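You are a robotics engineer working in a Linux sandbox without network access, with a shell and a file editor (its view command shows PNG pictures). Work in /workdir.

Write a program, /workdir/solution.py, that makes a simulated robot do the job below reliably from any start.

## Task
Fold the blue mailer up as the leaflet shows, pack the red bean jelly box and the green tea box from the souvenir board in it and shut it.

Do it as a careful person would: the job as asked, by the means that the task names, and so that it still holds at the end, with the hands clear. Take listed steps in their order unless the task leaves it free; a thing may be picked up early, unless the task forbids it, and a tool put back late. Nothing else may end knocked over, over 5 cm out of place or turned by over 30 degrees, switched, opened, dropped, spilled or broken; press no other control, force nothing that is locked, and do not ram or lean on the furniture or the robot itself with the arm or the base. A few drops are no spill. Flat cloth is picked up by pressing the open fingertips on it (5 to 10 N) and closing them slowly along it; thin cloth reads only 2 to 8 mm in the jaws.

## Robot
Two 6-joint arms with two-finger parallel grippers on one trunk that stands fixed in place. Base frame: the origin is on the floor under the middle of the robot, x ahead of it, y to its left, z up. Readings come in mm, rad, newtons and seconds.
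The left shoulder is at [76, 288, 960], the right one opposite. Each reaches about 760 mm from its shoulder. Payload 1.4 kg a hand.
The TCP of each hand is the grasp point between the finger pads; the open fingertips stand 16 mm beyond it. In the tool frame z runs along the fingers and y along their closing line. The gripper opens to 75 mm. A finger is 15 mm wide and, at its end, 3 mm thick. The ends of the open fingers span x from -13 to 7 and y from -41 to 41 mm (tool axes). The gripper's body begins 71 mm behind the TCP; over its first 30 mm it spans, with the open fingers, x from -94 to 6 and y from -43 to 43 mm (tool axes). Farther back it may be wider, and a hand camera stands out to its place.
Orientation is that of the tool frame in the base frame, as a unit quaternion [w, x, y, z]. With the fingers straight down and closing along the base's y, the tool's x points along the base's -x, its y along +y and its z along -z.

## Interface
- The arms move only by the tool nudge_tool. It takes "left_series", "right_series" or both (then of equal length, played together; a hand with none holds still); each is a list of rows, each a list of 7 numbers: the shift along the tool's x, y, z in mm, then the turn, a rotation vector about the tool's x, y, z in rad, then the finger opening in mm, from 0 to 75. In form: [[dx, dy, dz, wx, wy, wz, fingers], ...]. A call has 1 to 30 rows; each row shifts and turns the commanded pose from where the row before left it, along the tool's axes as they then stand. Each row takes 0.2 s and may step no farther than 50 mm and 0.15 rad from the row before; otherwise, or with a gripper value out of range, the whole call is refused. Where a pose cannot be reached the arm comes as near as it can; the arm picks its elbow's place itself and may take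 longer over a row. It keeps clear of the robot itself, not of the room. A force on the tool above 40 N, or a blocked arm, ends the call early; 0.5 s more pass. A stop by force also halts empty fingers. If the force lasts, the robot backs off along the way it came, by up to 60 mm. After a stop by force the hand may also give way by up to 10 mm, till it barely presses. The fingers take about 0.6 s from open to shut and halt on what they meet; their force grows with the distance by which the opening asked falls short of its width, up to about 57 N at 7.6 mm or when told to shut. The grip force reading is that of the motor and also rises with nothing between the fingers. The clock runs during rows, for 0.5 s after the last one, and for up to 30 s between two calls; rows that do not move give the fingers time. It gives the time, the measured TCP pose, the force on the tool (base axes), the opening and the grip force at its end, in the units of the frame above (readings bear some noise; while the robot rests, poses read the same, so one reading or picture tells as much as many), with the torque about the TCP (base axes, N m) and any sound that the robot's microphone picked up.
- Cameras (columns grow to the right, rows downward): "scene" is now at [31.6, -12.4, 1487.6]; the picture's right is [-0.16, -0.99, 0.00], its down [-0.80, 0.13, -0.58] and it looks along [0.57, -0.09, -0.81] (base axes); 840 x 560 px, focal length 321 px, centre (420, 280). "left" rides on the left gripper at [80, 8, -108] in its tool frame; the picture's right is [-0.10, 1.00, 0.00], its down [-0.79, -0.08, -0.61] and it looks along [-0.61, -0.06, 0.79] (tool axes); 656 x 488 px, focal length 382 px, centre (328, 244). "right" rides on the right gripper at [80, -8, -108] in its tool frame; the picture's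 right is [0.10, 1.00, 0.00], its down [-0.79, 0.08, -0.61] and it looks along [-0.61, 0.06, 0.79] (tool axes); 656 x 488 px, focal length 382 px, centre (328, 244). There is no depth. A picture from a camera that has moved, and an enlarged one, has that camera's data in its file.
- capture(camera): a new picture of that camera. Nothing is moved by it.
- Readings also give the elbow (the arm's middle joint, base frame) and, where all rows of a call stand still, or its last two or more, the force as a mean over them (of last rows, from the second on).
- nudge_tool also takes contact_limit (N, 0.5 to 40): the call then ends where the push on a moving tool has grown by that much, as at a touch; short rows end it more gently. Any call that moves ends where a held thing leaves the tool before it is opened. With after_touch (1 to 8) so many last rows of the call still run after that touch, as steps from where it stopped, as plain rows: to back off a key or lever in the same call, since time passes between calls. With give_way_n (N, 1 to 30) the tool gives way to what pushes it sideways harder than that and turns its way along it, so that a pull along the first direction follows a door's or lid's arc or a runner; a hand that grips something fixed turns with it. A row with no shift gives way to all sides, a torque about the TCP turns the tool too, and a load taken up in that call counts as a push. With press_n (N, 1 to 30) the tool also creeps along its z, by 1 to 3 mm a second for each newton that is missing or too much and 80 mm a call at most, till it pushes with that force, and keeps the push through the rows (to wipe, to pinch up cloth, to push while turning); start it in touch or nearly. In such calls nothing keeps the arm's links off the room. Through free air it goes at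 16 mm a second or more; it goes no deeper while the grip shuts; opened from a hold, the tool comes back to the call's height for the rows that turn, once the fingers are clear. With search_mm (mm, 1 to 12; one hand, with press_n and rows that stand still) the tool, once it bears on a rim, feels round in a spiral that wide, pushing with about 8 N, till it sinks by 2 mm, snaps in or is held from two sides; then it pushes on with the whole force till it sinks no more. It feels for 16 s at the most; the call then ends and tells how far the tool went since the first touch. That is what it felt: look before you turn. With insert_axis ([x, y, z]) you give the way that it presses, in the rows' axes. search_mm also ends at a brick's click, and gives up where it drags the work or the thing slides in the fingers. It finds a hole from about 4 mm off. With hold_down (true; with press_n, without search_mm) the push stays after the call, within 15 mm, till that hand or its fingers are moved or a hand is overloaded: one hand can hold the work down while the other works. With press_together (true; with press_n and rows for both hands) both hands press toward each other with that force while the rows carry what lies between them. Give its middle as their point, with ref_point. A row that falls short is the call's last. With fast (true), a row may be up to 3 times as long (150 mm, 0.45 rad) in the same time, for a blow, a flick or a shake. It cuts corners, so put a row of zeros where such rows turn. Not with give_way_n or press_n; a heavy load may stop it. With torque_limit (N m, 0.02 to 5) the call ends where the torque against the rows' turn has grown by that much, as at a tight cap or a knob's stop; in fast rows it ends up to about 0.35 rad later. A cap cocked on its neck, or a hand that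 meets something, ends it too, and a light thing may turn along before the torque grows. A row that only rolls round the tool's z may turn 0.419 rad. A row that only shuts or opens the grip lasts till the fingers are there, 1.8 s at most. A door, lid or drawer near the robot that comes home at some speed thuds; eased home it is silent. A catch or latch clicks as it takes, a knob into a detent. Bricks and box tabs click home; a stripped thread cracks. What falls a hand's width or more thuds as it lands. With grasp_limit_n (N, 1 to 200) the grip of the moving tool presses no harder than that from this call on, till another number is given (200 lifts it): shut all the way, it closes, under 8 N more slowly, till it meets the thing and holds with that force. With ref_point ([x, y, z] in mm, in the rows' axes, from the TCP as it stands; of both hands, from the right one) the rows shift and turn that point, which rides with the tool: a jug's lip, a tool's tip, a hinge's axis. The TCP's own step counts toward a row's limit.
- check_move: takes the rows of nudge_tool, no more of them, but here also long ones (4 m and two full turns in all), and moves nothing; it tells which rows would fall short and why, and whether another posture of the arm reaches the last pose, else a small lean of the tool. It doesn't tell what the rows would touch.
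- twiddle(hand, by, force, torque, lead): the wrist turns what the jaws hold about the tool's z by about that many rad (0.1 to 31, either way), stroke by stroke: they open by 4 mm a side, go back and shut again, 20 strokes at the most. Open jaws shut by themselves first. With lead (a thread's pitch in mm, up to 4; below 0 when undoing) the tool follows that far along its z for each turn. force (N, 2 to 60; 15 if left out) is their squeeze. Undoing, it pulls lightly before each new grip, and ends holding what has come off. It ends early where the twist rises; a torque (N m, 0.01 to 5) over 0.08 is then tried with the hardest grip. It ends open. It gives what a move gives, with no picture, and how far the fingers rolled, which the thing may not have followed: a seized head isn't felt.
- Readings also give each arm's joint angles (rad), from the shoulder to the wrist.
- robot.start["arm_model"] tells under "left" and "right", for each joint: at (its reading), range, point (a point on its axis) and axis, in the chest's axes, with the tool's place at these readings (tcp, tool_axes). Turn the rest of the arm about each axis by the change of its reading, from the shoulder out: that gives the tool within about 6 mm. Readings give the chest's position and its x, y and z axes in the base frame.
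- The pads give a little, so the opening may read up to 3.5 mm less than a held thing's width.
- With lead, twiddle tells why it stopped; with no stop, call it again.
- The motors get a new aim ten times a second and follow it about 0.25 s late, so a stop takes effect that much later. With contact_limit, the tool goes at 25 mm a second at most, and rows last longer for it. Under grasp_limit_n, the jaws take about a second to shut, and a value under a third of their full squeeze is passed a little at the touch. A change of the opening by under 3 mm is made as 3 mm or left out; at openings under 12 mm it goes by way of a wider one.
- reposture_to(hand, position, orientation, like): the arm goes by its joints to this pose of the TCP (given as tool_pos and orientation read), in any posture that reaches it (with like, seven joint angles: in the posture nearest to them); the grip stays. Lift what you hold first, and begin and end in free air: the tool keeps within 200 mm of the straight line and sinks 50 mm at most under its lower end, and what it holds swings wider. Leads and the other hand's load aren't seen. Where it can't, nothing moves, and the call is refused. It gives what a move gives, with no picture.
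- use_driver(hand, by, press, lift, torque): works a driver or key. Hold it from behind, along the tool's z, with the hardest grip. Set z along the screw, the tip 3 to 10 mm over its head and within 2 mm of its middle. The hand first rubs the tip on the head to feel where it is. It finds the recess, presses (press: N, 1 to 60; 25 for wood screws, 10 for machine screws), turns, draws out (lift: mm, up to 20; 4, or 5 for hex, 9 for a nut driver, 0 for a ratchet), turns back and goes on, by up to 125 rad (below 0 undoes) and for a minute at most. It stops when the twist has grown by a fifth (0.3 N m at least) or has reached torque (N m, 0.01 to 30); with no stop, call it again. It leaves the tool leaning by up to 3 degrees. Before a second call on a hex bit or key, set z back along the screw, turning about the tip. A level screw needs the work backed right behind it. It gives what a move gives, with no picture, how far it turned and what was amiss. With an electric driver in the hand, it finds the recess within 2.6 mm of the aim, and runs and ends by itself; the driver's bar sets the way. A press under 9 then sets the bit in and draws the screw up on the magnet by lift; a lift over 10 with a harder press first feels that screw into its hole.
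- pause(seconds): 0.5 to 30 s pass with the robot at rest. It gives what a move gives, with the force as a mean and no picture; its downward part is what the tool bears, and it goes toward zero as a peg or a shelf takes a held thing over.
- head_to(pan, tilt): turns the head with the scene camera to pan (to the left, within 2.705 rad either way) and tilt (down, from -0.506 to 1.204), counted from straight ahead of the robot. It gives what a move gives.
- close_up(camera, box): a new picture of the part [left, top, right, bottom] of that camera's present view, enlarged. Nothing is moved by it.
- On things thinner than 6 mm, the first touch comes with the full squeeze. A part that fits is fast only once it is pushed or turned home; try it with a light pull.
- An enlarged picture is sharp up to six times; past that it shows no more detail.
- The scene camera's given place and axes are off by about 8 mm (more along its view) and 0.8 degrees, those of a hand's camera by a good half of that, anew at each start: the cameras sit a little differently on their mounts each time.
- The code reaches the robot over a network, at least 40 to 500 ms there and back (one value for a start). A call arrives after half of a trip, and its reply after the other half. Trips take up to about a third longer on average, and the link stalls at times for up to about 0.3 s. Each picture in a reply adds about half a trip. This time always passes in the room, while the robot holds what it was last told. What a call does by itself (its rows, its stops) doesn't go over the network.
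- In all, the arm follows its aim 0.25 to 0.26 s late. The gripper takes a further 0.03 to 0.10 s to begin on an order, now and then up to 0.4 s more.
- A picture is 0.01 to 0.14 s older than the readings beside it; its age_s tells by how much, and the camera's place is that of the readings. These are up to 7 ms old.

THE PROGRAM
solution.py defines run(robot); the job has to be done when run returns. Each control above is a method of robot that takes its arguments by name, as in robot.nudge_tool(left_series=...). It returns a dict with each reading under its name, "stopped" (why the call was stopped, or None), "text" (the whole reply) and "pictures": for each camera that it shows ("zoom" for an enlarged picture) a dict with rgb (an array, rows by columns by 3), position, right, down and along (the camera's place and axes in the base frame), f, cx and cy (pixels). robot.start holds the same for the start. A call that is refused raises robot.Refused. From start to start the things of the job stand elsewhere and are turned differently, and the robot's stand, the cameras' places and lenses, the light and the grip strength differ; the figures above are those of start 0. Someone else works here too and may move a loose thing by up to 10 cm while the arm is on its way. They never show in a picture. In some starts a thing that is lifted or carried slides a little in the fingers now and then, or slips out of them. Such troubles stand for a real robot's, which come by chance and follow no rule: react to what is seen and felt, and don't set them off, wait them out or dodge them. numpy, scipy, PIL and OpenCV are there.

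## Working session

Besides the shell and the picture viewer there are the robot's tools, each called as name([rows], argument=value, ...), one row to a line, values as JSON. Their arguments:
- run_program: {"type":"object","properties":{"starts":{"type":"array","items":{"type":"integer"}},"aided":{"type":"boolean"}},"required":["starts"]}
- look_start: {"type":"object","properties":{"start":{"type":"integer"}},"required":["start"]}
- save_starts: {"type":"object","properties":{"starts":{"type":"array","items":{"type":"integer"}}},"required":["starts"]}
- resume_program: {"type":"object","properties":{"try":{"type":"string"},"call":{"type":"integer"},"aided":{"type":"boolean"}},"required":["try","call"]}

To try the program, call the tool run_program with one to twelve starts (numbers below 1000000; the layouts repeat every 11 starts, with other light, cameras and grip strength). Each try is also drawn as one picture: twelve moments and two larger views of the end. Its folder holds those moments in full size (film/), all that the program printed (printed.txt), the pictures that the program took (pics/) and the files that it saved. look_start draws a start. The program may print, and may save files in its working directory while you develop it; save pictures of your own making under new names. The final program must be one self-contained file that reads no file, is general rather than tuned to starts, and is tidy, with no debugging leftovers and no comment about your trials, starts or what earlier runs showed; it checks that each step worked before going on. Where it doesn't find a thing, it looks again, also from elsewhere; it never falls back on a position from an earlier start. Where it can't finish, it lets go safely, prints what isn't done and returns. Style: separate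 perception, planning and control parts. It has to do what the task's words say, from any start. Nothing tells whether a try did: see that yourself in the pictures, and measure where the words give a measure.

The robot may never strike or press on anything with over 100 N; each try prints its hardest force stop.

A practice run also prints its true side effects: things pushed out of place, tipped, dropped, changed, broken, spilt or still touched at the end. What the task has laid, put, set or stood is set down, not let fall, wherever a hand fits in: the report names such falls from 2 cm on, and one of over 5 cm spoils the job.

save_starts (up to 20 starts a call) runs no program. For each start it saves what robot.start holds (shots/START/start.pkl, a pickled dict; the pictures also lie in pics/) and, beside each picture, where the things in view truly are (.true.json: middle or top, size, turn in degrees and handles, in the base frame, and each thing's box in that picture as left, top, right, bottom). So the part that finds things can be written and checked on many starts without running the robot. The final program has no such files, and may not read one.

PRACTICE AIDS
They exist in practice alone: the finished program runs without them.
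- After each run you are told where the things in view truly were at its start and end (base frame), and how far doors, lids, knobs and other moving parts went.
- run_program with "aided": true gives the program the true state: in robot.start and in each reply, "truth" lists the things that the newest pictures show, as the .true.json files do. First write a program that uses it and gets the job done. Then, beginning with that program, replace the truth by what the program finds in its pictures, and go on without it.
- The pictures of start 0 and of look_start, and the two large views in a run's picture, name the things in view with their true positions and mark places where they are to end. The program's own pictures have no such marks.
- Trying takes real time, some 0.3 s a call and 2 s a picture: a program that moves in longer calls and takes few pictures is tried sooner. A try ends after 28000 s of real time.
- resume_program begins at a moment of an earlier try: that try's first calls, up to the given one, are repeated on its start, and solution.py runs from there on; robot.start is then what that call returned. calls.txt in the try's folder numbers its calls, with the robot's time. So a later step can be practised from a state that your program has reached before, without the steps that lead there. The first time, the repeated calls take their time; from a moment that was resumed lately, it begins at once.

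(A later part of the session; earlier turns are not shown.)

```bash
cd /workdir && ls -la . src dev runs && wc -l src/*.py
```

```text
.:
total 100
drwxr-xr-x 10 agent agent  4096 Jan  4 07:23 .
drwxr-xr-x 22 root  root   4096 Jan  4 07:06 ..
drwxr-xr-x  2 agent agent  4096 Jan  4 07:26 __pycache__
drwxr-xr-x  2 agent agent  4096 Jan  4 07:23 dev
drwxr-xr-x  2 agent agent  4096 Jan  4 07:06 pics
drwxr-xr-x 31 agent agent  4096 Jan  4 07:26 runs
drwxr-xr-x 13 agent agent  4096 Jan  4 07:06 shots
-rw-r--r--  1 agent agent 53561 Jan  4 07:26 solution.py
drwxr-xr-x  2 agent agent  4096 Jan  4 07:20 src
drwxr-xr-x  3 agent agent  4096 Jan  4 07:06 start0
drwxr-xr-x  2 agent agent  4096 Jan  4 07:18 tmp

dev:
total 152
drwxr-xr-x  2 agent agent 4096 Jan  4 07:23 .
drwxr-xr-x 10 agent agent 4096 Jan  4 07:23 ..
-rw-r--r--  1 agent agent 2874 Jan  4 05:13 cal1.py
-rw-r--r--  1 agent agent 1499 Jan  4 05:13 cal2.py
-rw-r--r--  1 agent agent 2477 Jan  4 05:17 cal3.py
-rw-r--r--  1 agent agent  469 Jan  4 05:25 cal_0.pkl
-rw-r--r--  1 agent agent  469 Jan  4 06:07 cal_1.pkl
-rw-r--r--  1 agent agent 5437 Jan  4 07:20 calx.py
-rw-r--r--  1 agent agent 2006 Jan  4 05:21 dbg.py
-rw-r--r--  1 agent agent  731 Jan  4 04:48 e1.py
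-rw-r--r--  1 agent agent 3065 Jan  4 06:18 e10.py
-rw-r--r--  1 agent agent 3868 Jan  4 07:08 e11.py
-rw-r--r--  1 agent agent 1437 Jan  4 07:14 e12.py
-rw-r--r--  1 agent agent  242 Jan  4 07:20 e13.py
-rw-r--r--  1 agent agent  530 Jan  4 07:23 e14.py
-rw-r--r--  1 agent agent 1542 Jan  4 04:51 e2.py
-rw-r--r--  1 agent agent 1500 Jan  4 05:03 e3.py
-rw-r--r--  1 agent agent 1239 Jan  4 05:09 e4.py
-rw-r--r--  1 agent agent   69 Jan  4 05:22 e5.py
-rw-r--r--  1 agent agent 1414 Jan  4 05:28 e6.py
-rw-r--r--  1 agent agent 1487 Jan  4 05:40 e7.py
-rw-r--r--  1 agent agent 2075 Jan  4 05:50 e8.py
-rw-r--r--  1 agent agent 3094 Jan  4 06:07 e9.py
-rw-r--r--  1 agent agent  994 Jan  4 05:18 fr1.py
-rw-r--r--  1 agent agent 5209 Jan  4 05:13 geo.py
-rw-r--r--  1 agent agent  657 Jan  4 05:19 kp.py
-rwxr-xr-x  1 agent agent  242 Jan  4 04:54 last.sh
-rw-r--r--  1 agent agent 7555 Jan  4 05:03 lib0.py
-rwxr-xr-x  1 agent agent  131 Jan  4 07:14 mk.sh
-rw-r--r--  1 agent agent  643 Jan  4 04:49 mont.py
-rw-r--r--  1 agent agent  658 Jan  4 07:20 off.py
-rw-r--r--  1 agent agent  201 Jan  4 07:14 tail.py
-rw-r--r--  1 agent agent 1509 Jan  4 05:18 tip1.py
-rw-r--r--  1 agent agent  781 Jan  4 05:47 top.py
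-rw-r--r--  1 agent agent  947 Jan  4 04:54 util.py

runs:
total 124
drwxr-xr-x 31 agent agent 4096 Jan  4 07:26 .
drwxr-xr-x 10 agent agent 4096 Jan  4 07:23 ..
drwxr-xr-x  3 agent agent 4096 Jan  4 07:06 002_start0
drwxr-xr-x  3 agent agent 4096 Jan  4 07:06 003_start3
drwxr-xr-x  2 agent agent 4096 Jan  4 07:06 004_start3
drwxr-xr-x  2 agent agent 4096 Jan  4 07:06 005_start0
drwxr-xr-x  2 agent agent 4096 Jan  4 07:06 006_start0
drwxr-xr-x  2 agent agent 4096 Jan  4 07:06 007_start0
drwxr-xr-x  2 agent agent 4096 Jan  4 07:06 008_start0
drwxr-xr-x  2 agent agent 4096 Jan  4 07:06 009_start0
drwxr-xr-x  2 agent agent 4096 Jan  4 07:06 009_start3
drwxr-xr-x  2 agent agent 4096 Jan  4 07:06 009_start4
drwxr-xr-x  2 agent agent 4096 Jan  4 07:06 010_start0
drwxr-xr-x  2 agent agent 4096 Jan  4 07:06 011_start0
drwxr-xr-x  2 agent agent 4096 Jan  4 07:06 012_start0
drwxr-xr-x  2 agent agent 4096 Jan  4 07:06 013_start0
drwxr-xr-x  2 agent agent 4096 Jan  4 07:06 014_start0
drwxr-xr-x  2 agent agent 4096 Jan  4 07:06 015_start0
drwxr-xr-x  2 agent agent 4096 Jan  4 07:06 016_start0
drwxr-xr-x  2 agent agent 4096 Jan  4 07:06 017_start1
drwxr-xr-x  2 agent agent 4096 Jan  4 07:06 018_start1
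drwxr-xr-x  2 agent agent 4096 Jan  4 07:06 019_start1
drwxr-xr-x  2 agent agent 4096 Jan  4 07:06 020_start1
drwxr-xr-x  2 agent agent 4096 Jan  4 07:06 021_start1
drwxr-xr-x  2 agent agent 4096 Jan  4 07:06 022_start1
drwxr-xr-x  4 agent agent 4096 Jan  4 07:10 023_start1
drwxr-xr-x  4 agent agent 4096 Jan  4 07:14 024_start1
drwxr-xr-x  4 agent agent 4096 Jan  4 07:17 025_start1
drwxr-xr-x  4 agent agent 4096 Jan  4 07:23 026_start1
drwxr-xr-x  4 agent agent 4096 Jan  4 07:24 027_start1
drwxr-xr-x  4 agent agent 4096 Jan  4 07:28 028_start1

src:
total 68
drwxr-xr-x  2 agent agent 4096 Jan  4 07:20 .
drwxr-xr-x 10 agent agent 4096 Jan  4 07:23 ..
-rw-r--r--  1 agent agent 2216 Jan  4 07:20 10_geometry.py
-rw-r--r--  1 agent agent 5534 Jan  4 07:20 20_mailer.py
-rw-r--r--  1 agent agent 7975 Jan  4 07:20 30_arm.py
-rw-r--r--  1 agent agent 6368 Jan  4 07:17 40_vision.py
-rw-r--r--  1 agent agent 9401 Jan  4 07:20 45_planning.py
-rw-r--r--  1 agent agent 6289 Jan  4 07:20 50_control.py
-rw-r--r--  1 agent agent 2066 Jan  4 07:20 60_hands.py
-rw-r--r--  1 agent agent 5826 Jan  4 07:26 70_job.py
   83 src/10_geometry.py
  115 src/20_mailer.py
  156 src/30_arm.py
  136 src/40_vision.py
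  193 src/45_planning.py
  130 src/50_control.py
   44 src/60_hands.py
  108 src/70_job.py
  965 total
```

```bash
cd /workdir && cat src/10_geometry.py src/20_mailer.py src/30_arm.py
```

```text
import math
from collections import namedtuple
from functools import lru_cache

import cv2
import numpy as np
from scipy.spatial import cKDTree
from scipy.spatial.transform import Rotation

# ---------------------------------------------------------------------------
# Geometry (millimetres; angles in degrees unless they are joint angles)
# ---------------------------------------------------------------------------
X, Y, Z = np.eye(3)
HANDS = ("left", "right")


class Trouble(Exception):
    """A step cannot be done."""


def unit(v):
    v = np.asarray(v, float)
    return v / math.sqrt(v @ v)


def cross(a, b):
    return np.array([a[1] * b[2] - a[2] * b[1], a[2] * b[0] - a[0] * b[2], a[0] * b[1] - a[1] * b[0]])


def from_rotvec(v):
    return cv2.Rodrigues(np.asarray(v, float))[0]


def to_rotvec(R):
    return Rotation.from_matrix(R).as_rotvec()


def turn(axis, degrees):
    return from_rotvec(unit(axis) * math.radians(degrees))


def axes_from(z, x=None, y=None):
    """Axes with the given z whose x (or y) is nearest to the given direction."""
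    z = unit(z)
    if x is None:
        x = cross(y, z)
    x = unit(x - z * np.dot(x, z))
    return np.column_stack([x, cross(z, x), z])


class Frame:
    """A rigid placement: origin p and axes R."""

    def __init__(self, p=(0, 0, 0), R=np.eye(3)):
        self.p, self.R = np.asarray(p, float), R

    def __call__(self, points):
        return np.asarray(points, float) @ self.R.T + self.p

    def __matmul__(self, other):
        return Frame(self(other.p), self.R @ other.R)

    def local(self, points):
        return (np.asarray(points, float) - self.p) @ self.R

    def inverse(self):
        return Frame(-self.p @ self.R, self.R.T)

    def shifted(self, by):
        return Frame(self.p + by, self.R)

    def turned(self, R, about):
        return Frame(about + R @ (self.p - about), R @ self.R)

    def towards(self, other, share):
        return Frame(self.p + (other.p - self.p) * share, self.R @ from_rotvec(to_rotvec(self.R.T @ other.R) * share))


def placed(point, R, at):
    """The frame with axes R whose own point `at` lies on `point`."""
    return Frame(np.asarray(point, float) - R @ np.asarray(at, float), R)


# ---------------------------------------------------------------------------
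# The mailer's cut. Its frame: origin on the table under the middle of the
# floor panel, y towards the lid. Side +1 is the right one (x > 0).
# ---------------------------------------------------------------------------
CARD = 3.0
SIDES = (1, -1)
SUFFIX = {1: "R", -1: "L"}
Panel = namedtuple("Panel", "parent hinge outward outline")


def _cut():
    def mirrored(points):
        return [(-x, y) for x, y in points][::-1]

    corner = [(56 + 22 * math.cos(a), 269 + 22 * math.sin(a)) for a in np.linspace(0, math.pi / 2, 5)]
    notch = [(-11 * math.cos(a), -122 + 11 * math.sin(a)) for a in np.linspace(0, math.pi, 7)]
    ear = [(90.5, 60), (139, 60), (142.7, 64), (142.7, 104), (118, 118), (90.5, 120)]
    wing = [(83, 125), (93, 127), (103, 131.5), (113, 139.5), (124, 151.5), (138.4, 171), (138.4, 206), (83, 225.5)]
    cut = {
        "floor": Panel(None, (0, 0), (0, 1), [(-93.4, -56.5), (93.4, -56.5), (93.4, 56.5), (-93.4, 56.5)]),
        "front": Panel("floor", (0, -56.5), (0, -1), [(-90.5, -122), *notch, (90.5, -122), (90.5, -56.5), (-90.5, -56.5)]),
        "back": Panel("floor", (0, 56.5), (0, 1), [(-90.5, 56.5), (90.5, 56.5), (90.5, 122), (-90.5, 122)]),
        "lid": Panel("back", (0, 121.5), (0, 1), [(-83, 122), (83, 122), (83, 232.3), (-83, 232.3)]),
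        "tuck": Panel("lid", (0, 231), (0, 1), [(-78, 232.3), (78, 232.3), *corner, *mirrored(corner)]),
    }
    for side in SIDES:
        s = SUFFIX[side]
        for name, parent, hinge, outline in (
                ("fear", "front", 89.7, [(x, -y) for x, y in ear][::-1]),
                ("bear", "back", 89.7, ear),
                ("outer", "floor", 93.4, [(93.4, -58), (159, -58), (159, 58), (93.4, 58)]),
                ("top", "outer" + s, 158.2, [(159, -54.2), (164.9, -54), (164.9, 54), (159, 54.2)]),
                ("inner", "top" + s, 164.9, [(164.9, -54), (228.5, -51.2), (228.5, 51.2), (164.9, 54)]),
                ("wing", "lid", 82, wing)):
            cut[name + s] = Panel(parent, (side * hinge, 0), (side, 0), outline if side > 0 else mirrored(outline))
    return cut


PANELS = _cut()
NAMES = list(PANELS)
SLOTS = [[(side * 86.4 + dx, y + dy) for dx, dy in ((-2.3, -12), (-2.3, 12), (2.3, 12), (2.3, -12))]
         for side in SIDES for y in (30, -30)]


def inside(outline, points):
    a = np.asarray(outline, float)[:, None]
    b = np.roll(a, -1, 0)
    x, y = points[None, :, 0], points[None, :, 1]
    crossing = (b[..., 0] - a[..., 0]) * (y - a[..., 1]) / (b[..., 1] - a[..., 1] + 1e-12) + a[..., 0]
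    return (((a[..., 1] > y) != (b[..., 1] > y)) & (x < crossing)).sum(0) % 2 == 1


def _edge_samples(step=5.0):
    """Rows of: panel, x, y, outward normal x, y, whether another panel joins there."""
    rows = []
    for k, (name, panel) in enumerate(PANELS.items()):
        for ring in [panel.outline] + (SLOTS if name == "floor" else []):
            for a, b in zip(np.array(ring), np.roll(ring, -1, 0)):
                count = max(1, round(np.linalg.norm(b - a) / step))
                normal = unit([b[1] - a[1], a[0] - b[0]])
                points = a + np.outer((np.arange(count) + 0.5) / count, b - a)
                joined = np.any([inside(p.outline, points + 0.8 * normal) for p in PANELS.values()], 0)
                rows += [(k, *p, *normal, j and ring is panel.outline) for p, j in zip(points, joined)]
    return np.array(rows)


EDGES = _edge_samples()


def _surface_samples(step=14.0):
    samples = {}
    for k, (name, panel) in enumerate(PANELS.items()):
        low, high = np.min(panel.outline, 0), np.max(panel.outline, 0)
        grid = np.mgrid[low[0] + step:high[0] - 5:step, low[1] + step:high[1] - 5:step].reshape(2, -1).T
        points = np.vstack([grid[inside(panel.outline, grid)], EDGES[EDGES[:, 0] == k, 1:3][::2]])
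        samples[name] = np.c_[points, np.zeros(len(points))]
    return samples


SURFACES = _surface_samples()


class Mailer:
    """The mailer as it stands: its frame and the angle of each crease (0 is flat)."""

    def __init__(self, frame, angles=None):
        self.frame = frame
        self.angles = {name: 0.0 for name in NAMES[1:]} | (angles or {})
        self.panels = {"floor": frame @ Frame([0, 0, CARD / 2])}      # a panel's own z is 0 inside the card
        for name in NAMES[1:]:
            parent, hinge, outward, _ = PANELS[name]
            R = turn([outward[1], -outward[0], 0], self.angles[name])
            self.panels[name] = self.panels[parent] @ Frame().turned(R, np.array([*hinge, 0]))

    def bent(self, angles):
        return Mailer(self.frame, self.angles | angles)

    def moved(self, frame):
        return Mailer(frame, self.angles)

    def points(self, without=()):
        return np.vstack([self.panels[name](SURFACES[name]) for name in NAMES if name not in without])

    def around(self, name, along, radius, angle, under=0.0):
        """The point at a radius and angle from a crease, `along` it, and `under` a panel standing at that angle."""
        parent, hinge, outward, _ = PANELS[name]
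        c, s = math.cos(math.radians(angle)), math.sin(math.radians(angle))
        flat = np.array(hinge) + np.abs(outward[::-1]) * along + np.array(outward) * (radius * c + under * s)
        return self.panels[parent]([*flat, radius * s - under * c])

    def heading(self, name, angle):
        """The way that a panel points at an angle of its crease."""
        return self.around(name, 0, 1, angle) - self.around(name, 0, 0, 0)


# ---------------------------------------------------------------------------
# Arm model
# ---------------------------------------------------------------------------
class Arm:
    """Kinematics of one arm, as read and as it truly stands.

    Joints: azimuth, shoulder, elbow, wrist pitch, wrist yaw, roll (rad).
    """

    LINKS = (20.0, 264.0, 252.3, 73.9)
    FOREARM_BEND = -0.2401
    WRIST_TO_TCP = np.array([44.1, 0, 166.3])
    LOW = np.array([-2.5, -1.53, 0.27, -1.53, -1.53, -2.05])
    HIGH = np.array([2.5, 2.05, 3.05, 1.53, 1.53, 2.05])
    STIFFNESS = np.array([80, 80, 80, 30, 15, 15.0])               # N m / rad
    FRICTION = np.radians([0.22, 0.72, 0.6, 0.42, 0.44, 0.4])      # how far a joint trails its command
    BACKLASH = np.radians([0.14, 0.02, 0.01, 0.02, 0.02, 0.08])
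    FLEX = np.radians([0, 0.06, 0.05, 0.45, 0.7, 0])               # per N m of weight
    # Spread of the errors: joint zeros, foot shift, foot tilt, camera shift, camera turn.
    ERROR_SPREAD = np.r_[np.radians([1, 1.5, 1.5, 3, 2, 2]), 8, 5, 5, np.radians([0.6, 0.8]),
                         5, 4, 6, np.radians([0.4, 0.4, 0.3])]
    # Balls that cover the links, as blends of shoulder, elbow, knuckle, wrist and wrist motor.
    BALLS = np.maximum(0, 1 - np.abs(np.r_[0.3, 0.55, 0.8, np.linspace(1, 2, 6), 2.5, 3, 3.5, 4][:, None] - np.arange(5)))
    UPPER_ARM = slice(0, 4)
    LOWER_ARM = slice(5, None)
    BALL_RADIUS = 35.0

    def __init__(self, hand):
        self.hand = hand
        self.side = 1 if hand == "left" else -1
        self.foot = np.array([60.0, 300 * self.side, 960])
        self.errors = np.zeros(len(self.ERROR_SPREAD))

    def joints(self, reply):
        j, s = reply[self.hand + "_joint angles"], self.side
        return np.array([-s * j[0], j[1], j[3], j[4], s * (j[5] - math.pi / 2), -s * j[6]])

    def chain(self, q):
        """The tool's frame, and a point on each joint's axis with that axis."""
        out = np.array([math.cos(q[0]), math.sin(q[0]), 0])
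        across = np.array([-out[1], out[0], 0])

        def way(angle):
            return math.cos(angle) * Z + math.sin(angle) * out

        pitch = q[1] + q[2] + q[3]
        shoulder = self.foot + self.LINKS[0] * out
        elbow = shoulder + self.LINKS[1] * way(q[1])
        knuckle = elbow + self.LINKS[2] * way(q[1] + q[2] + self.FOREARM_BEND)
        wrist = knuckle + self.LINKS[3] * way(pitch)
        normal = way(pitch - math.pi / 2)
        z = way(pitch) * math.cos(q[4]) + across * math.sin(q[4])
        x = -normal * math.cos(q[5]) - cross(z, normal) * math.sin(q[5])
        R = np.column_stack([x, cross(z, x), z])
        return (Frame(wrist + R @ self.WRIST_TO_TCP, R), np.array([self.foot, shoulder, elbow, knuckle, wrist, wrist]),
                np.array([Z, across, across, across, normal, z]))

    def read_pose(self, q):
        return self.chain(q)[0]

    def postures(self, p, R):
        """For tool poses as read: joint angles, their margin to the limits (below 0: out of reach), the balls."""
        l0, l1, l2, l3 = self.LINKS
        w = p - R @ self.WRIST_TO_TCP - self.foot
        azimuth = np.arctan2(w[:, 1], w[:, 0])
        out = np.c_[np.cos(azimuth), np.sin(azimuth), np.zeros(len(w))]
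        x, y, z = R.transpose(2, 0, 1)
        yaw = np.arcsin(np.clip(z[:, 1] * out[:, 0] - z[:, 0] * out[:, 1], -1, 1))
        pitch = (np.arctan2((z * out).sum(1), z[:, 2]) + 0.5) % (2 * math.pi) - 0.5
        r, h = np.hypot(w[:, 0], w[:, 1]) - l0 - l3 * np.sin(pitch), w[:, 2] - l3 * np.cos(pitch)
        span = np.hypot(r, h)
        bend = np.arccos(np.clip((span * span - l1 * l1 - l2 * l2) / (2 * l1 * l2), -1, 1))
        shoulder = np.arctan2(r, h) - np.arctan2(l2 * np.sin(bend), l1 + l2 * np.cos(bend))
        elbow = bend - self.FOREARM_BEND

        def upright(ahead, up):
            return out * ahead[:, None] + Z * up[:, None]

        normal = upright(-np.cos(pitch), np.sin(pitch))
        roll = np.arctan2((normal * y).sum(1), -(normal * x).sum(1))
        q = np.c_[azimuth, shoulder, elbow, pitch - shoulder - elbow, yaw, roll]
        read = q - self.errors[:6]
        margin = np.minimum(read - self.LOW, self.HIGH - read).min(1) - np.maximum(0, span - l1 - l2 + 3) / 10
        corners = [l0 * out, upright(l0 + l1 * np.sin(shoulder), l1 * np.cos(shoulder)), upright(l0 + r, h), w, w + 66 * normal]
        return q, margin, self.foot + self.BALLS @ np.stack(corners, 1)

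    def weight_torques(self, q):
        tool, points, axes = self.chain(q)
        masses = ((1, 1.2, (points[1] + points[2]) / 2), (2, 1.0, (points[2] + points[3]) / 2),
                  (3, 0.45, (points[3] + points[4]) / 2), (4, 0.4, points[4]), (5, 0.7, points[4] + 70 * tool.R[:, 2]))
        torques = np.zeros(6)
        for last, kg, centre in masses:
            lever = centre - points
            torques[:last + 1] += (9.81e-3 * kg * (lever[:, 0] * axes[:, 1] - lever[:, 1] * axes[:, 0]))[:last + 1]
        return torques

    def push_torques(self, q, force, at):
        """Joint torques (N m) with which the tool's point `at` exerts this force."""
        tool, points, axes = self.chain(q)
        return np.cross(axes, tool(at) - points) @ force / 1000

    def _foot_error(self):
        e = self.errors
        return Frame().turned(from_rotvec([e[9], e[10], 0]), self.foot).shifted(e[6:9])

    def give(self, q, heading):
        """How far the links stand from the motors' readings; heading is each joint's last way of moving."""
        return self.FLEX * self.weight_torques(q) - self.BACKLASH * heading

    def true_pose(self, q, give):
        return self._foot_error() @ self.read_pose(q + self.errors[:6] + give)

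    def true_camera(self, q, give, mount):
        e = self.errors
        return self.true_pose(q, give) @ Frame(mount.p + e[11:14], from_rotvec(e[14:17]) @ mount.R)

    def solve(self, pose):
        """Joint readings at which the tool truly stands at a pose, and their margin to the limits."""
        pose = self._foot_error().inverse() @ pose
        q, margin = (part[0] for part in self.postures(pose.p[None], pose.R[None])[:2])
        return q - self.errors[:6] - self.FLEX * self.weight_torques(q), margin


# The gripper in the tool's frame. Sections of a finger: distance from its tip, least x, thickness.
TIP = np.array([0, 0, 16.0])
FINGER = np.array([(0, -6, 2.5), (30, -33, 7.5), (58, -58, 20), (74, -94, 29), (87, -94, 29)])
FINGER_EDGE = 6.5
BLOCKS = np.array([[(-94, -47, -100), (7, 47, -71)], [(-74, -30, -195), (-14, 30, -100)],
                   [(-14, -12, -135), (70, 12, -105)], [(66, -22, -140), (100, 22, -102)]], float)


def hand_hulls(opening):
    """Corners of the gripper's convex pieces."""
    fingers = [np.array([(x, side * (opening / 2 + y), TIP[2] - back) for back, least, thick in pair
                         for y in (0, thick) for x in (least, FINGER_EDGE)])
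               for side in SIDES for pair in zip(FINGER, FINGER[1:])]
    return fingers + [np.array([(x, y, z) for z in block[:, 2] for y in block[:, 1] for x in block[:, 0]])
                      for block in BLOCKS]


def hand_distance(points, opening):
    """About how far points (in the tool's frame) lie outside the gripper."""
    def outside(*excess):
        return np.sqrt(sum(np.maximum(e, 0) ** 2 for e in excess)) + np.minimum(np.maximum.reduce(excess), 0)

    x, y, z = points[..., 0], np.abs(points[..., 1]), points[..., 2]
    back, across = TIP[2] - z, y - opening / 2
    least, thick = (np.interp(back, FINGER[:, 0], FINGER[:, k]) for k in (1, 2))
    distance = outside(np.maximum(x - FINGER_EDGE, 0.74 * (least - x)), np.maximum(-across, across - thick),
                       np.maximum(-back, back - FINGER[-1, 0]))
    for low, high in BLOCKS:
        distance = np.minimum(distance, outside(np.maximum(low[0] - x, x - high[0]), y - high[1],
                                                np.maximum(low[2] - z, z - high[2])))
    return distance
```

```bash
cd /workdir && cat src/40_vision.py src/45_planning.py
```

```text
# ---------------------------------------------------------------------------
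# Perception
# ---------------------------------------------------------------------------
class Picture:
    def __init__(self, shot):
        self.rgb = cv2.GaussianBlur(shot["rgb"].astype(np.float32), (0, 0), 0.8)
        axes = Rotation.from_matrix(np.column_stack([shot["right"], shot["down"], shot["along"]])).as_matrix()
        self.camera = Frame(shot["position"], axes)
        self.f = shot["f"]
        self.centre = np.array([shot["cx"], shot["cy"]]) - 0.5
        self.hidden = np.zeros(self.rgb.shape[:2], np.uint8)

    def project(self, points, camera=None):
        d = (camera or self.camera).local(points)
        return self.centre + self.f * d[..., :2] / np.maximum(d[..., 2:], 1)

    def shows(self, uv):
        h, w = self.hidden.shape
        within = (uv[..., 0] > 1) & (uv[..., 0] < w - 2) & (uv[..., 1] > 1) & (uv[..., 1] < h - 2)
        return within & (sample(self.hidden, uv) == 0)

    def hide(self, hulls, grow):
        mask = np.zeros_like(self.hidden)
        for hull in hulls:
            if self.camera.local(hull)[:, 2].max() > 1:
                cv2.fillConvexPoly(mask, cv2.convexHull(self.project(hull).round().astype(np.int32)), 255)
        self.hidden |= cv2.dilate(mask, np.ones((2 * grow + 1, 2 * grow + 1), np.uint8))


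def sample(image, uv):
    flat = uv.reshape(len(uv), -1, 2).astype(np.float32)
    values = cv2.remap(image, flat, None, cv2.INTER_LINEAR, borderMode=cv2.BORDER_REPLICATE)
    return values.reshape(uv.shape[:-1] + image.shape[2:])


def blueness(rgb):
    return (rgb[..., 2] - rgb[..., 0]) / (rgb[..., 2] + rgb[..., 0] + 20)


def find_edges(picture, uv, normals, reach, level):
    """How far along each normal (pixels) the blue card ends, and where such an end was found."""
    s = np.arange(-reach - 4, reach + 2.01, 0.5)
    lines = uv[:, None] + normals[:, None] * s[None, :, None]
    rgb, seen = sample(picture.rgb, lines), picture.shows(lines)
    blue, total = rgb[..., 2] - rgb[..., 0], rgb[..., 2] + rgb[..., 0] + 20
    step = blue[:, 6:-6] - blue[:, 10:-2]
    drop = step / total[:, :-12]
    good = (blue[:, :-12] / total[:, :-12] > level - 0.12) & seen[:, :-12] & seen[:, 12:] & seen[:, 8:-4] & (drop > 0.04)
    good[:, 1:-1] &= (step[:, 1:-1] >= step[:, :-2]) & (step[:, 1:-1] >= step[:, 2:])
    good[:, [0, -1]] = False
    s = s[8:-4]
    best = np.clip(np.argmax(good * np.minimum(drop, 0.12) * (1 - 0.6 * np.abs(s) / reach), 1), 1, len(s) - 2)
    rows = np.arange(len(best))
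    a, b, c = step[rows, best - 1], step[rows, best], step[rows, best + 1]
    return s[best] + 0.25 * np.clip((a - c) / np.minimum(a - 2 * b + c, -1e-6), -2, 2), good[rows, best]


def nudged(camera, x):
    """The camera shifted by x[:3] and turned by x[3:] / 300 about a point as far ahead as its fingertips."""
    return camera.turned(from_rotvec(x[3:] / 300), camera([0, 0, 130])).shifted(x[:3])


def nudge_between(a, b):
    return np.r_[b([0, 0, 130]) - a([0, 0, 130]), 300 * to_rotvec(b.R @ a.R.T)]


def register_blank(picture, camera, reaches, spread):
    """Fits the camera's frame (given in the mailer's) to the flat blank's outline.

    Returns that frame, the information matrix of the fit and the share of the visible outline that was found.
    """
    edges = EDGES[EDGES[:, 5] == 0]
    points = np.c_[edges[:, 1:3], np.full(len(edges), CARD)]
    outward = np.c_[edges[:, 3:5], np.zeros(len(edges))]
    grid = picture.project([(x, y, CARD) for x in range(-80, 81, 10) for y in range(-110, 220, 10)], camera)
    grid = grid[picture.shows(grid)]
    if len(grid) < 20:
        return camera, np.zeros((6, 6)), 0
    level = np.median(blueness(sample(picture.rgb, grid)))
    prior = np.diag(1 / np.repeat(spread, 3) ** 2)
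    x = np.zeros(6)
    for reach in reaches:
        now = nudged(camera, x)
        uv = picture.project(points, now)
        along = picture.project(points + np.cross(Z, outward), now) - uv
        normals = along[:, ::-1] * [-1, 1] / (np.linalg.norm(along, axis=1, keepdims=True) + 1e-9)
        normals *= np.sign(((picture.project(points + outward, now) - uv) * normals).sum(1, keepdims=True))
        offset, found = find_edges(picture, uv, normals, reach, level)
        visible = picture.shows(uv) & (now.local(points)[:, 2] > 30)
        found &= now.local(points)[:, 2] > 30
        target = (uv + normals * offset[:, None])[found]

        def misfit(x):
            return ((picture.project(points[found], nudged(camera, x)) - target) * normals[found]).sum(1)

        for _ in range(3):
            r = misfit(x)
            J = np.array([(misfit(x + 0.1 * d) - r) / 0.1 for d in np.eye(6)]).T
            weight = (1 + (4 * r / reach) ** 2) ** -1.5 / (3 * (reach / 4) ** 2)
            information = J.T @ (J * weight[:, None])
            x -= np.linalg.solve(information + prior, J.T @ (weight * r) + prior @ x)
    return nudged(camera, x), information, (np.abs(r) < 1.5).sum() / max(visible.sum(), 40)


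Sighting = namedtuple("Sighting", "hand q give mount camera information")


def gauss_newton(misfit, x, rounds):
    for _ in range(rounds):
        r = misfit(x)
        J = np.array([(misfit(x + 0.01 * d) - r) / 0.01 for d in np.eye(len(x))]).T
        x = x - np.linalg.solve(J.T @ J, J.T @ r)
    return x


def calibrate(arms, sightings, guess, spread):
    """Finds both arms' errors and the blank's frame from hand pictures of the blank; returns that frame."""
    count = len(Arm.ERROR_SPREAD)
    weights = [np.linalg.cholesky(np.linalg.inv(np.linalg.inv(s.information + 1e-4 * np.eye(6)) + 0.3 * np.eye(6))).T
               for s in sightings]

    def apply(u):
        for k, arm in enumerate(arms.values()):
            arm.errors = u[4 + k * count:4 + (k + 1) * count] * Arm.ERROR_SPREAD
        return Frame(guess.p + u[:3] * spread[:3], turn(Z, u[3] * spread[3]) @ guess.R)

    def misfit(u):
        into_blank = apply(u).inverse()
        parts = [w @ nudge_between(s.camera, into_blank @ arms[s.hand].true_camera(s.q, s.give, s.mount))
                 for s, w in zip(sightings, weights)]
        return np.concatenate([r / (1 + r @ r / 40) ** 0.25 for r in parts] + [u])

    start = np.concatenate([np.zeros(4)] + [arm.errors / Arm.ERROR_SPREAD for arm in arms.values()])
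    return apply(gauss_newton(misfit, start, 3))


# ---------------------------------------------------------------------------
# Planning: poses and ways that the arms reach without touching what they should not
# ---------------------------------------------------------------------------
NO_PUSH = np.zeros(3)
NOTHING = np.zeros((0, 4))
BENCH_FRONT, BENCH_TOP = 165.0, 925.0           # the robot's own stand
FIELD_LOW, FIELD_HIGH, FIELD_STEP = np.array([-150, 0, -250]), np.array([155, 120, 70]), 2.5

# Where the tool should truly be, its opening, and the force that its point `at` should exert (None: as before).
Aim = namedtuple("Aim", "pose grip push at", defaults=(None, None, None, None))
# The tool's point `at` is to be on `point`, with one of the given axes; card: the mailer's points at that moment.
Stop = namedtuple("Stop", "point axes card grip push at", defaults=(0, NO_PUSH, TIP))
Route = namedtuple("Route", "cost hand aims")


def _all_axes():
    axes = []
    for tilt in range(0, 91, 10):
        count = max(1, round(30 * math.sin(math.radians(tilt))))
        for azimuth in np.arange(count) * 360 / count:
            lean = turn(turn(Z, azimuth) @ X, tilt) @ axes_from(-Z, x=X)
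            axes += [lean @ turn(Z, roll) for roll in range(0, 360, 20)]
    return np.array(axes)


ANY_AXES = _all_axes()


@lru_cache(maxsize=None)
def hand_field(opening):
    grid = np.stack(np.meshgrid(*(np.arange(a, b + 1, FIELD_STEP, dtype=np.float32) for a, b in zip(FIELD_LOW, FIELD_HIGH)),
                                indexing="ij"), -1)
    return hand_distance(grid, opening).astype(np.float32)


@lru_cache(maxsize=None)
def hand_skin(opening):
    shares = np.array([[1, 0], [0.5, 0.5], [0, 1]])
    return thinned(np.vstack([np.kron(np.kron(shares, shares), shares) @ hull for hull in hand_hulls(opening)]), 12)


def thinned(points, step):
    return points[np.unique(np.floor(points / step), axis=0, return_index=True)[1]]


def balls(centres, radius):
    return np.c_[centres, np.full(len(centres), radius)]


def arm_solid(arm, aims):
    """Balls (x, y, z, radius) that stand for an arm at all these aims."""
    parts = [NOTHING]
    for aim in aims:
        parts += [balls(aim.pose(hand_skin(round(aim.grip))), 0),
                  balls(arm.postures(aim.pose.p[None], aim.pose.R[None])[2][0], arm.BALL_RADIUS)]
    return thinned(np.vstack(parts), 14)


def hand_gaps(p, R, opening, points):
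    """For each tool pose and point: its distance from the gripper, and how far it is behind the fingertips."""
    local = points.astype(np.float32) @ R.astype(np.float32) - (p[:, None] @ R).astype(np.float32)
    local[..., 1] = np.abs(local[..., 1])
    field = hand_field(5 * round(opening / 5))
    cell = [np.clip((local[..., k] - float(FIELD_LOW[k])) / FIELD_STEP + 0.5, 0, field.shape[k] - 1).astype(np.int32)
            for k in range(3)]
    return field[tuple(cell)], float(TIP[2]) - local[..., 2]


class Room:
    """The table top and what stands on it beside the mailer."""

    def __init__(self, table):
        self.table = table
        self.things = NOTHING

    def strain(self, arm, p, R, opening, card, solid, berth=0.0):
        """Joint angles for tool poses, and a cost for nearing limits and obstacles (infinite where it won't do).

        The fingertips may touch the card and the table unless a berth is asked for.
        """
        q, margin, links = arm.postures(p, R)
        cost = np.where(margin > 0.06, (np.maximum(0, 0.25 - margin) / 0.1) ** 2, np.inf)

        def charge(shortfall):
            live = np.isfinite(cost)
            if live.any():
                short = np.maximum(shortfall(p[live], R[live], links[live]).reshape(live.sum(), -1).max(1), 0)
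                cost[live] += np.where(short < 7, (short / 2) ** 2, np.inf)

        def wanted(back):
            return np.maximum(np.clip(0.16 * (back - 25), -4, 10), berth or -4)

        def table(p, R, links):
            corners = np.vstack(hand_hulls(opening))
            x, z = (p[:, k:k + 1] + R[:, k] @ corners.T for k in (0, 2))
            lower = links[:, arm.LOWER_ARM] - arm.BALL_RADIUS
            return np.c_[self.table + wanted(TIP[2] - corners[:, 2]) - z, np.minimum(BENCH_FRONT - x, BENCH_TOP - z),
                         self.table + 10 - lower[..., 2], np.minimum(BENCH_FRONT - lower[..., 0], BENCH_TOP - lower[..., 2])]

        def own_arm(p, R, links):
            return 55 - hand_distance((links[:, arm.UPPER_ARM] - p[:, None]) @ R, opening)

        def links_near(points, radius):
            tree = cKDTree(points)
            reach = arm.BALL_RADIUS + radius + 12
            return lambda p, R, links: reach - tree.query(links, distance_upper_bound=reach)[0]

        def near(points):
            return points[np.linalg.norm(points[:, :3] - p.mean(0), axis=1) < 270 + np.ptp(p, axis=0).max()]

        def hand_card(p, R, links):
            gap, back = hand_gaps(p, R, opening, near(card))
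            return wanted(back) - gap

        def hand_solid(p, R, links):
            return 14 + near(solid)[:, 3] - hand_gaps(p, R, opening, near(solid)[:, :3])[0]

        solid = np.vstack([solid, self.things])
        checks = [table, own_arm, links_near(card, 0)] + [links_near(solid[solid[:, 3] == r, :3], r) for r in set(solid[:, 3])]
        for check in checks + [hand_card] * bool(len(near(card))) + [hand_solid] * bool(len(near(solid))):
            charge(check)
        return q, cost

    def route(self, arm, stops, solid=NOTHING):
        """Chooses the tool's axes at each stop so that the arm is strained and turned least."""
        layers = []
        for stop in stops:
            p = stop.point - stop.axes @ stop.at
            q, cost = self.strain(arm, p, stop.axes, stop.grip, stop.card, solid)
            live = np.flatnonzero(np.isfinite(cost))
            q, cost, axes, before = q[live], cost[live], stop.axes[live], None
            if layers and len(live):
                q0, cost0, axes0 = layers[-1][:3]
                swing = np.degrees(np.arccos(np.clip((axes.reshape(-1, 9) @ axes0.reshape(-1, 9).T - 1) / 2, -1, 1)))
                total = cost0 + np.where((swing < 36) & (np.abs(q[:, 5:] - q0[:, 5]) < 1), (swing / 25) ** 2, np.inf)
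                cost, before = cost + total.min(1), total.argmin(1)
            if not np.isfinite(cost).any():
                return Route(math.inf, arm.hand, [None] * len(layers))
            layers.append((q, cost, axes, p[live], before))
        aims, k = [], np.argmin(cost)
        for stop, (_, _, axes, p, before) in zip(stops[::-1], layers[::-1]):
            aims.insert(0, Aim(Frame(p[k], axes[k]), stop.grip, stop.push, stop.at))
            k = None if before is None else before[k]
        return Route(float(cost.min()), arm.hand, aims)

    def standoff(self, arm, pose, opening, card, solid):
        """A pose in free air from which a straight move leads to this one."""
        back = -pose.R[:, 2]
        ways = [unit(a * back + b * Z + side) for a, b in ((1, 0), (1, 1), (0, 1), (0.2, 0.2))
                for side in [NO_PUSH] + [turn(Z, k * 45) @ X * 0.6 for k in range(8)]]
        shifts = np.array([way * length for length in (30, 50, 75) for way in ways])
        R = np.repeat(pose.R[None], len(shifts), 0)
        cost = np.arange(len(shifts)) / 50
        for share, berth in ((0.2, 0), (0.4, 0), (0.6, 0), (0.8, 0), (1, 16)):
            cost += np.minimum(self.strain(arm, pose.p + shifts * share, R, opening, card, solid, berth)[1], 20 + 2 * berth)
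        cost += 1000 * (arm.postures(pose.p + shifts, R)[1] < 0.04)
        return pose.shifted(shifts[np.argmin(cost)])

    def way(self, arm, start, end, opening, card, solid):
        """Poses between which the joints can go straight from one pose to another through free air."""
        def joints(pose):
            return arm.postures(pose.p[None], pose.R[None])[0][0]

        def length(a, b):
            return np.linalg.norm((a - b) * [450, 450, 400, 250, 180, 120])

        def strain(qs):
            poses = [arm.read_pose(q) for q in qs]
            return self.strain(arm, np.array([a.p for a in poses]), np.array([a.R for a in poses]), opening, card, solid, 12)[1]

        def free(a, b):
            return strain(np.linspace(a, b, 3 + int(length(a, b) / 15))[1:-1]).max() < 10

        rng = np.random.default_rng(0)
        trees = [[[joints(start)]], [[joints(end)]]]
        for k in range(600):
            mine, theirs = trees[k % 2], trees[1 - k % 2]
            branch = mine[rng.integers(len(mine))] if k > 60 else mine[0]
            if k:
                pose = arm.read_pose(branch[-1] + (theirs[0][0] - branch[-1]) * rng.uniform(0, 0.6) * rng.integers(2))
                pose = pose.shifted(rng.normal(0, 25, 3) + Z * rng.uniform(0, 120) - pose.R[:, 2] * rng.uniform(0, 80))
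                q = np.clip(joints(pose), arm.LOW + 0.2, arm.HIGH - 0.2)
                if strain([q])[0] > 2 or not free(branch[-1], q):
                    continue
                branch = branch + [q]
                mine.append(branch)
            for other in sorted(theirs, key=lambda other: length(other[-1], branch[-1]) + 100 * len(other))[:2]:
                if free(branch[-1], other[-1]):
                    way = (branch + other[::-1])[::1 if k % 2 == 0 else -1]
                    return [arm.read_pose(q) for q in way[1:-1]] + [end]
        raise Trouble("the %s arm has no free way" % arm.hand)
```

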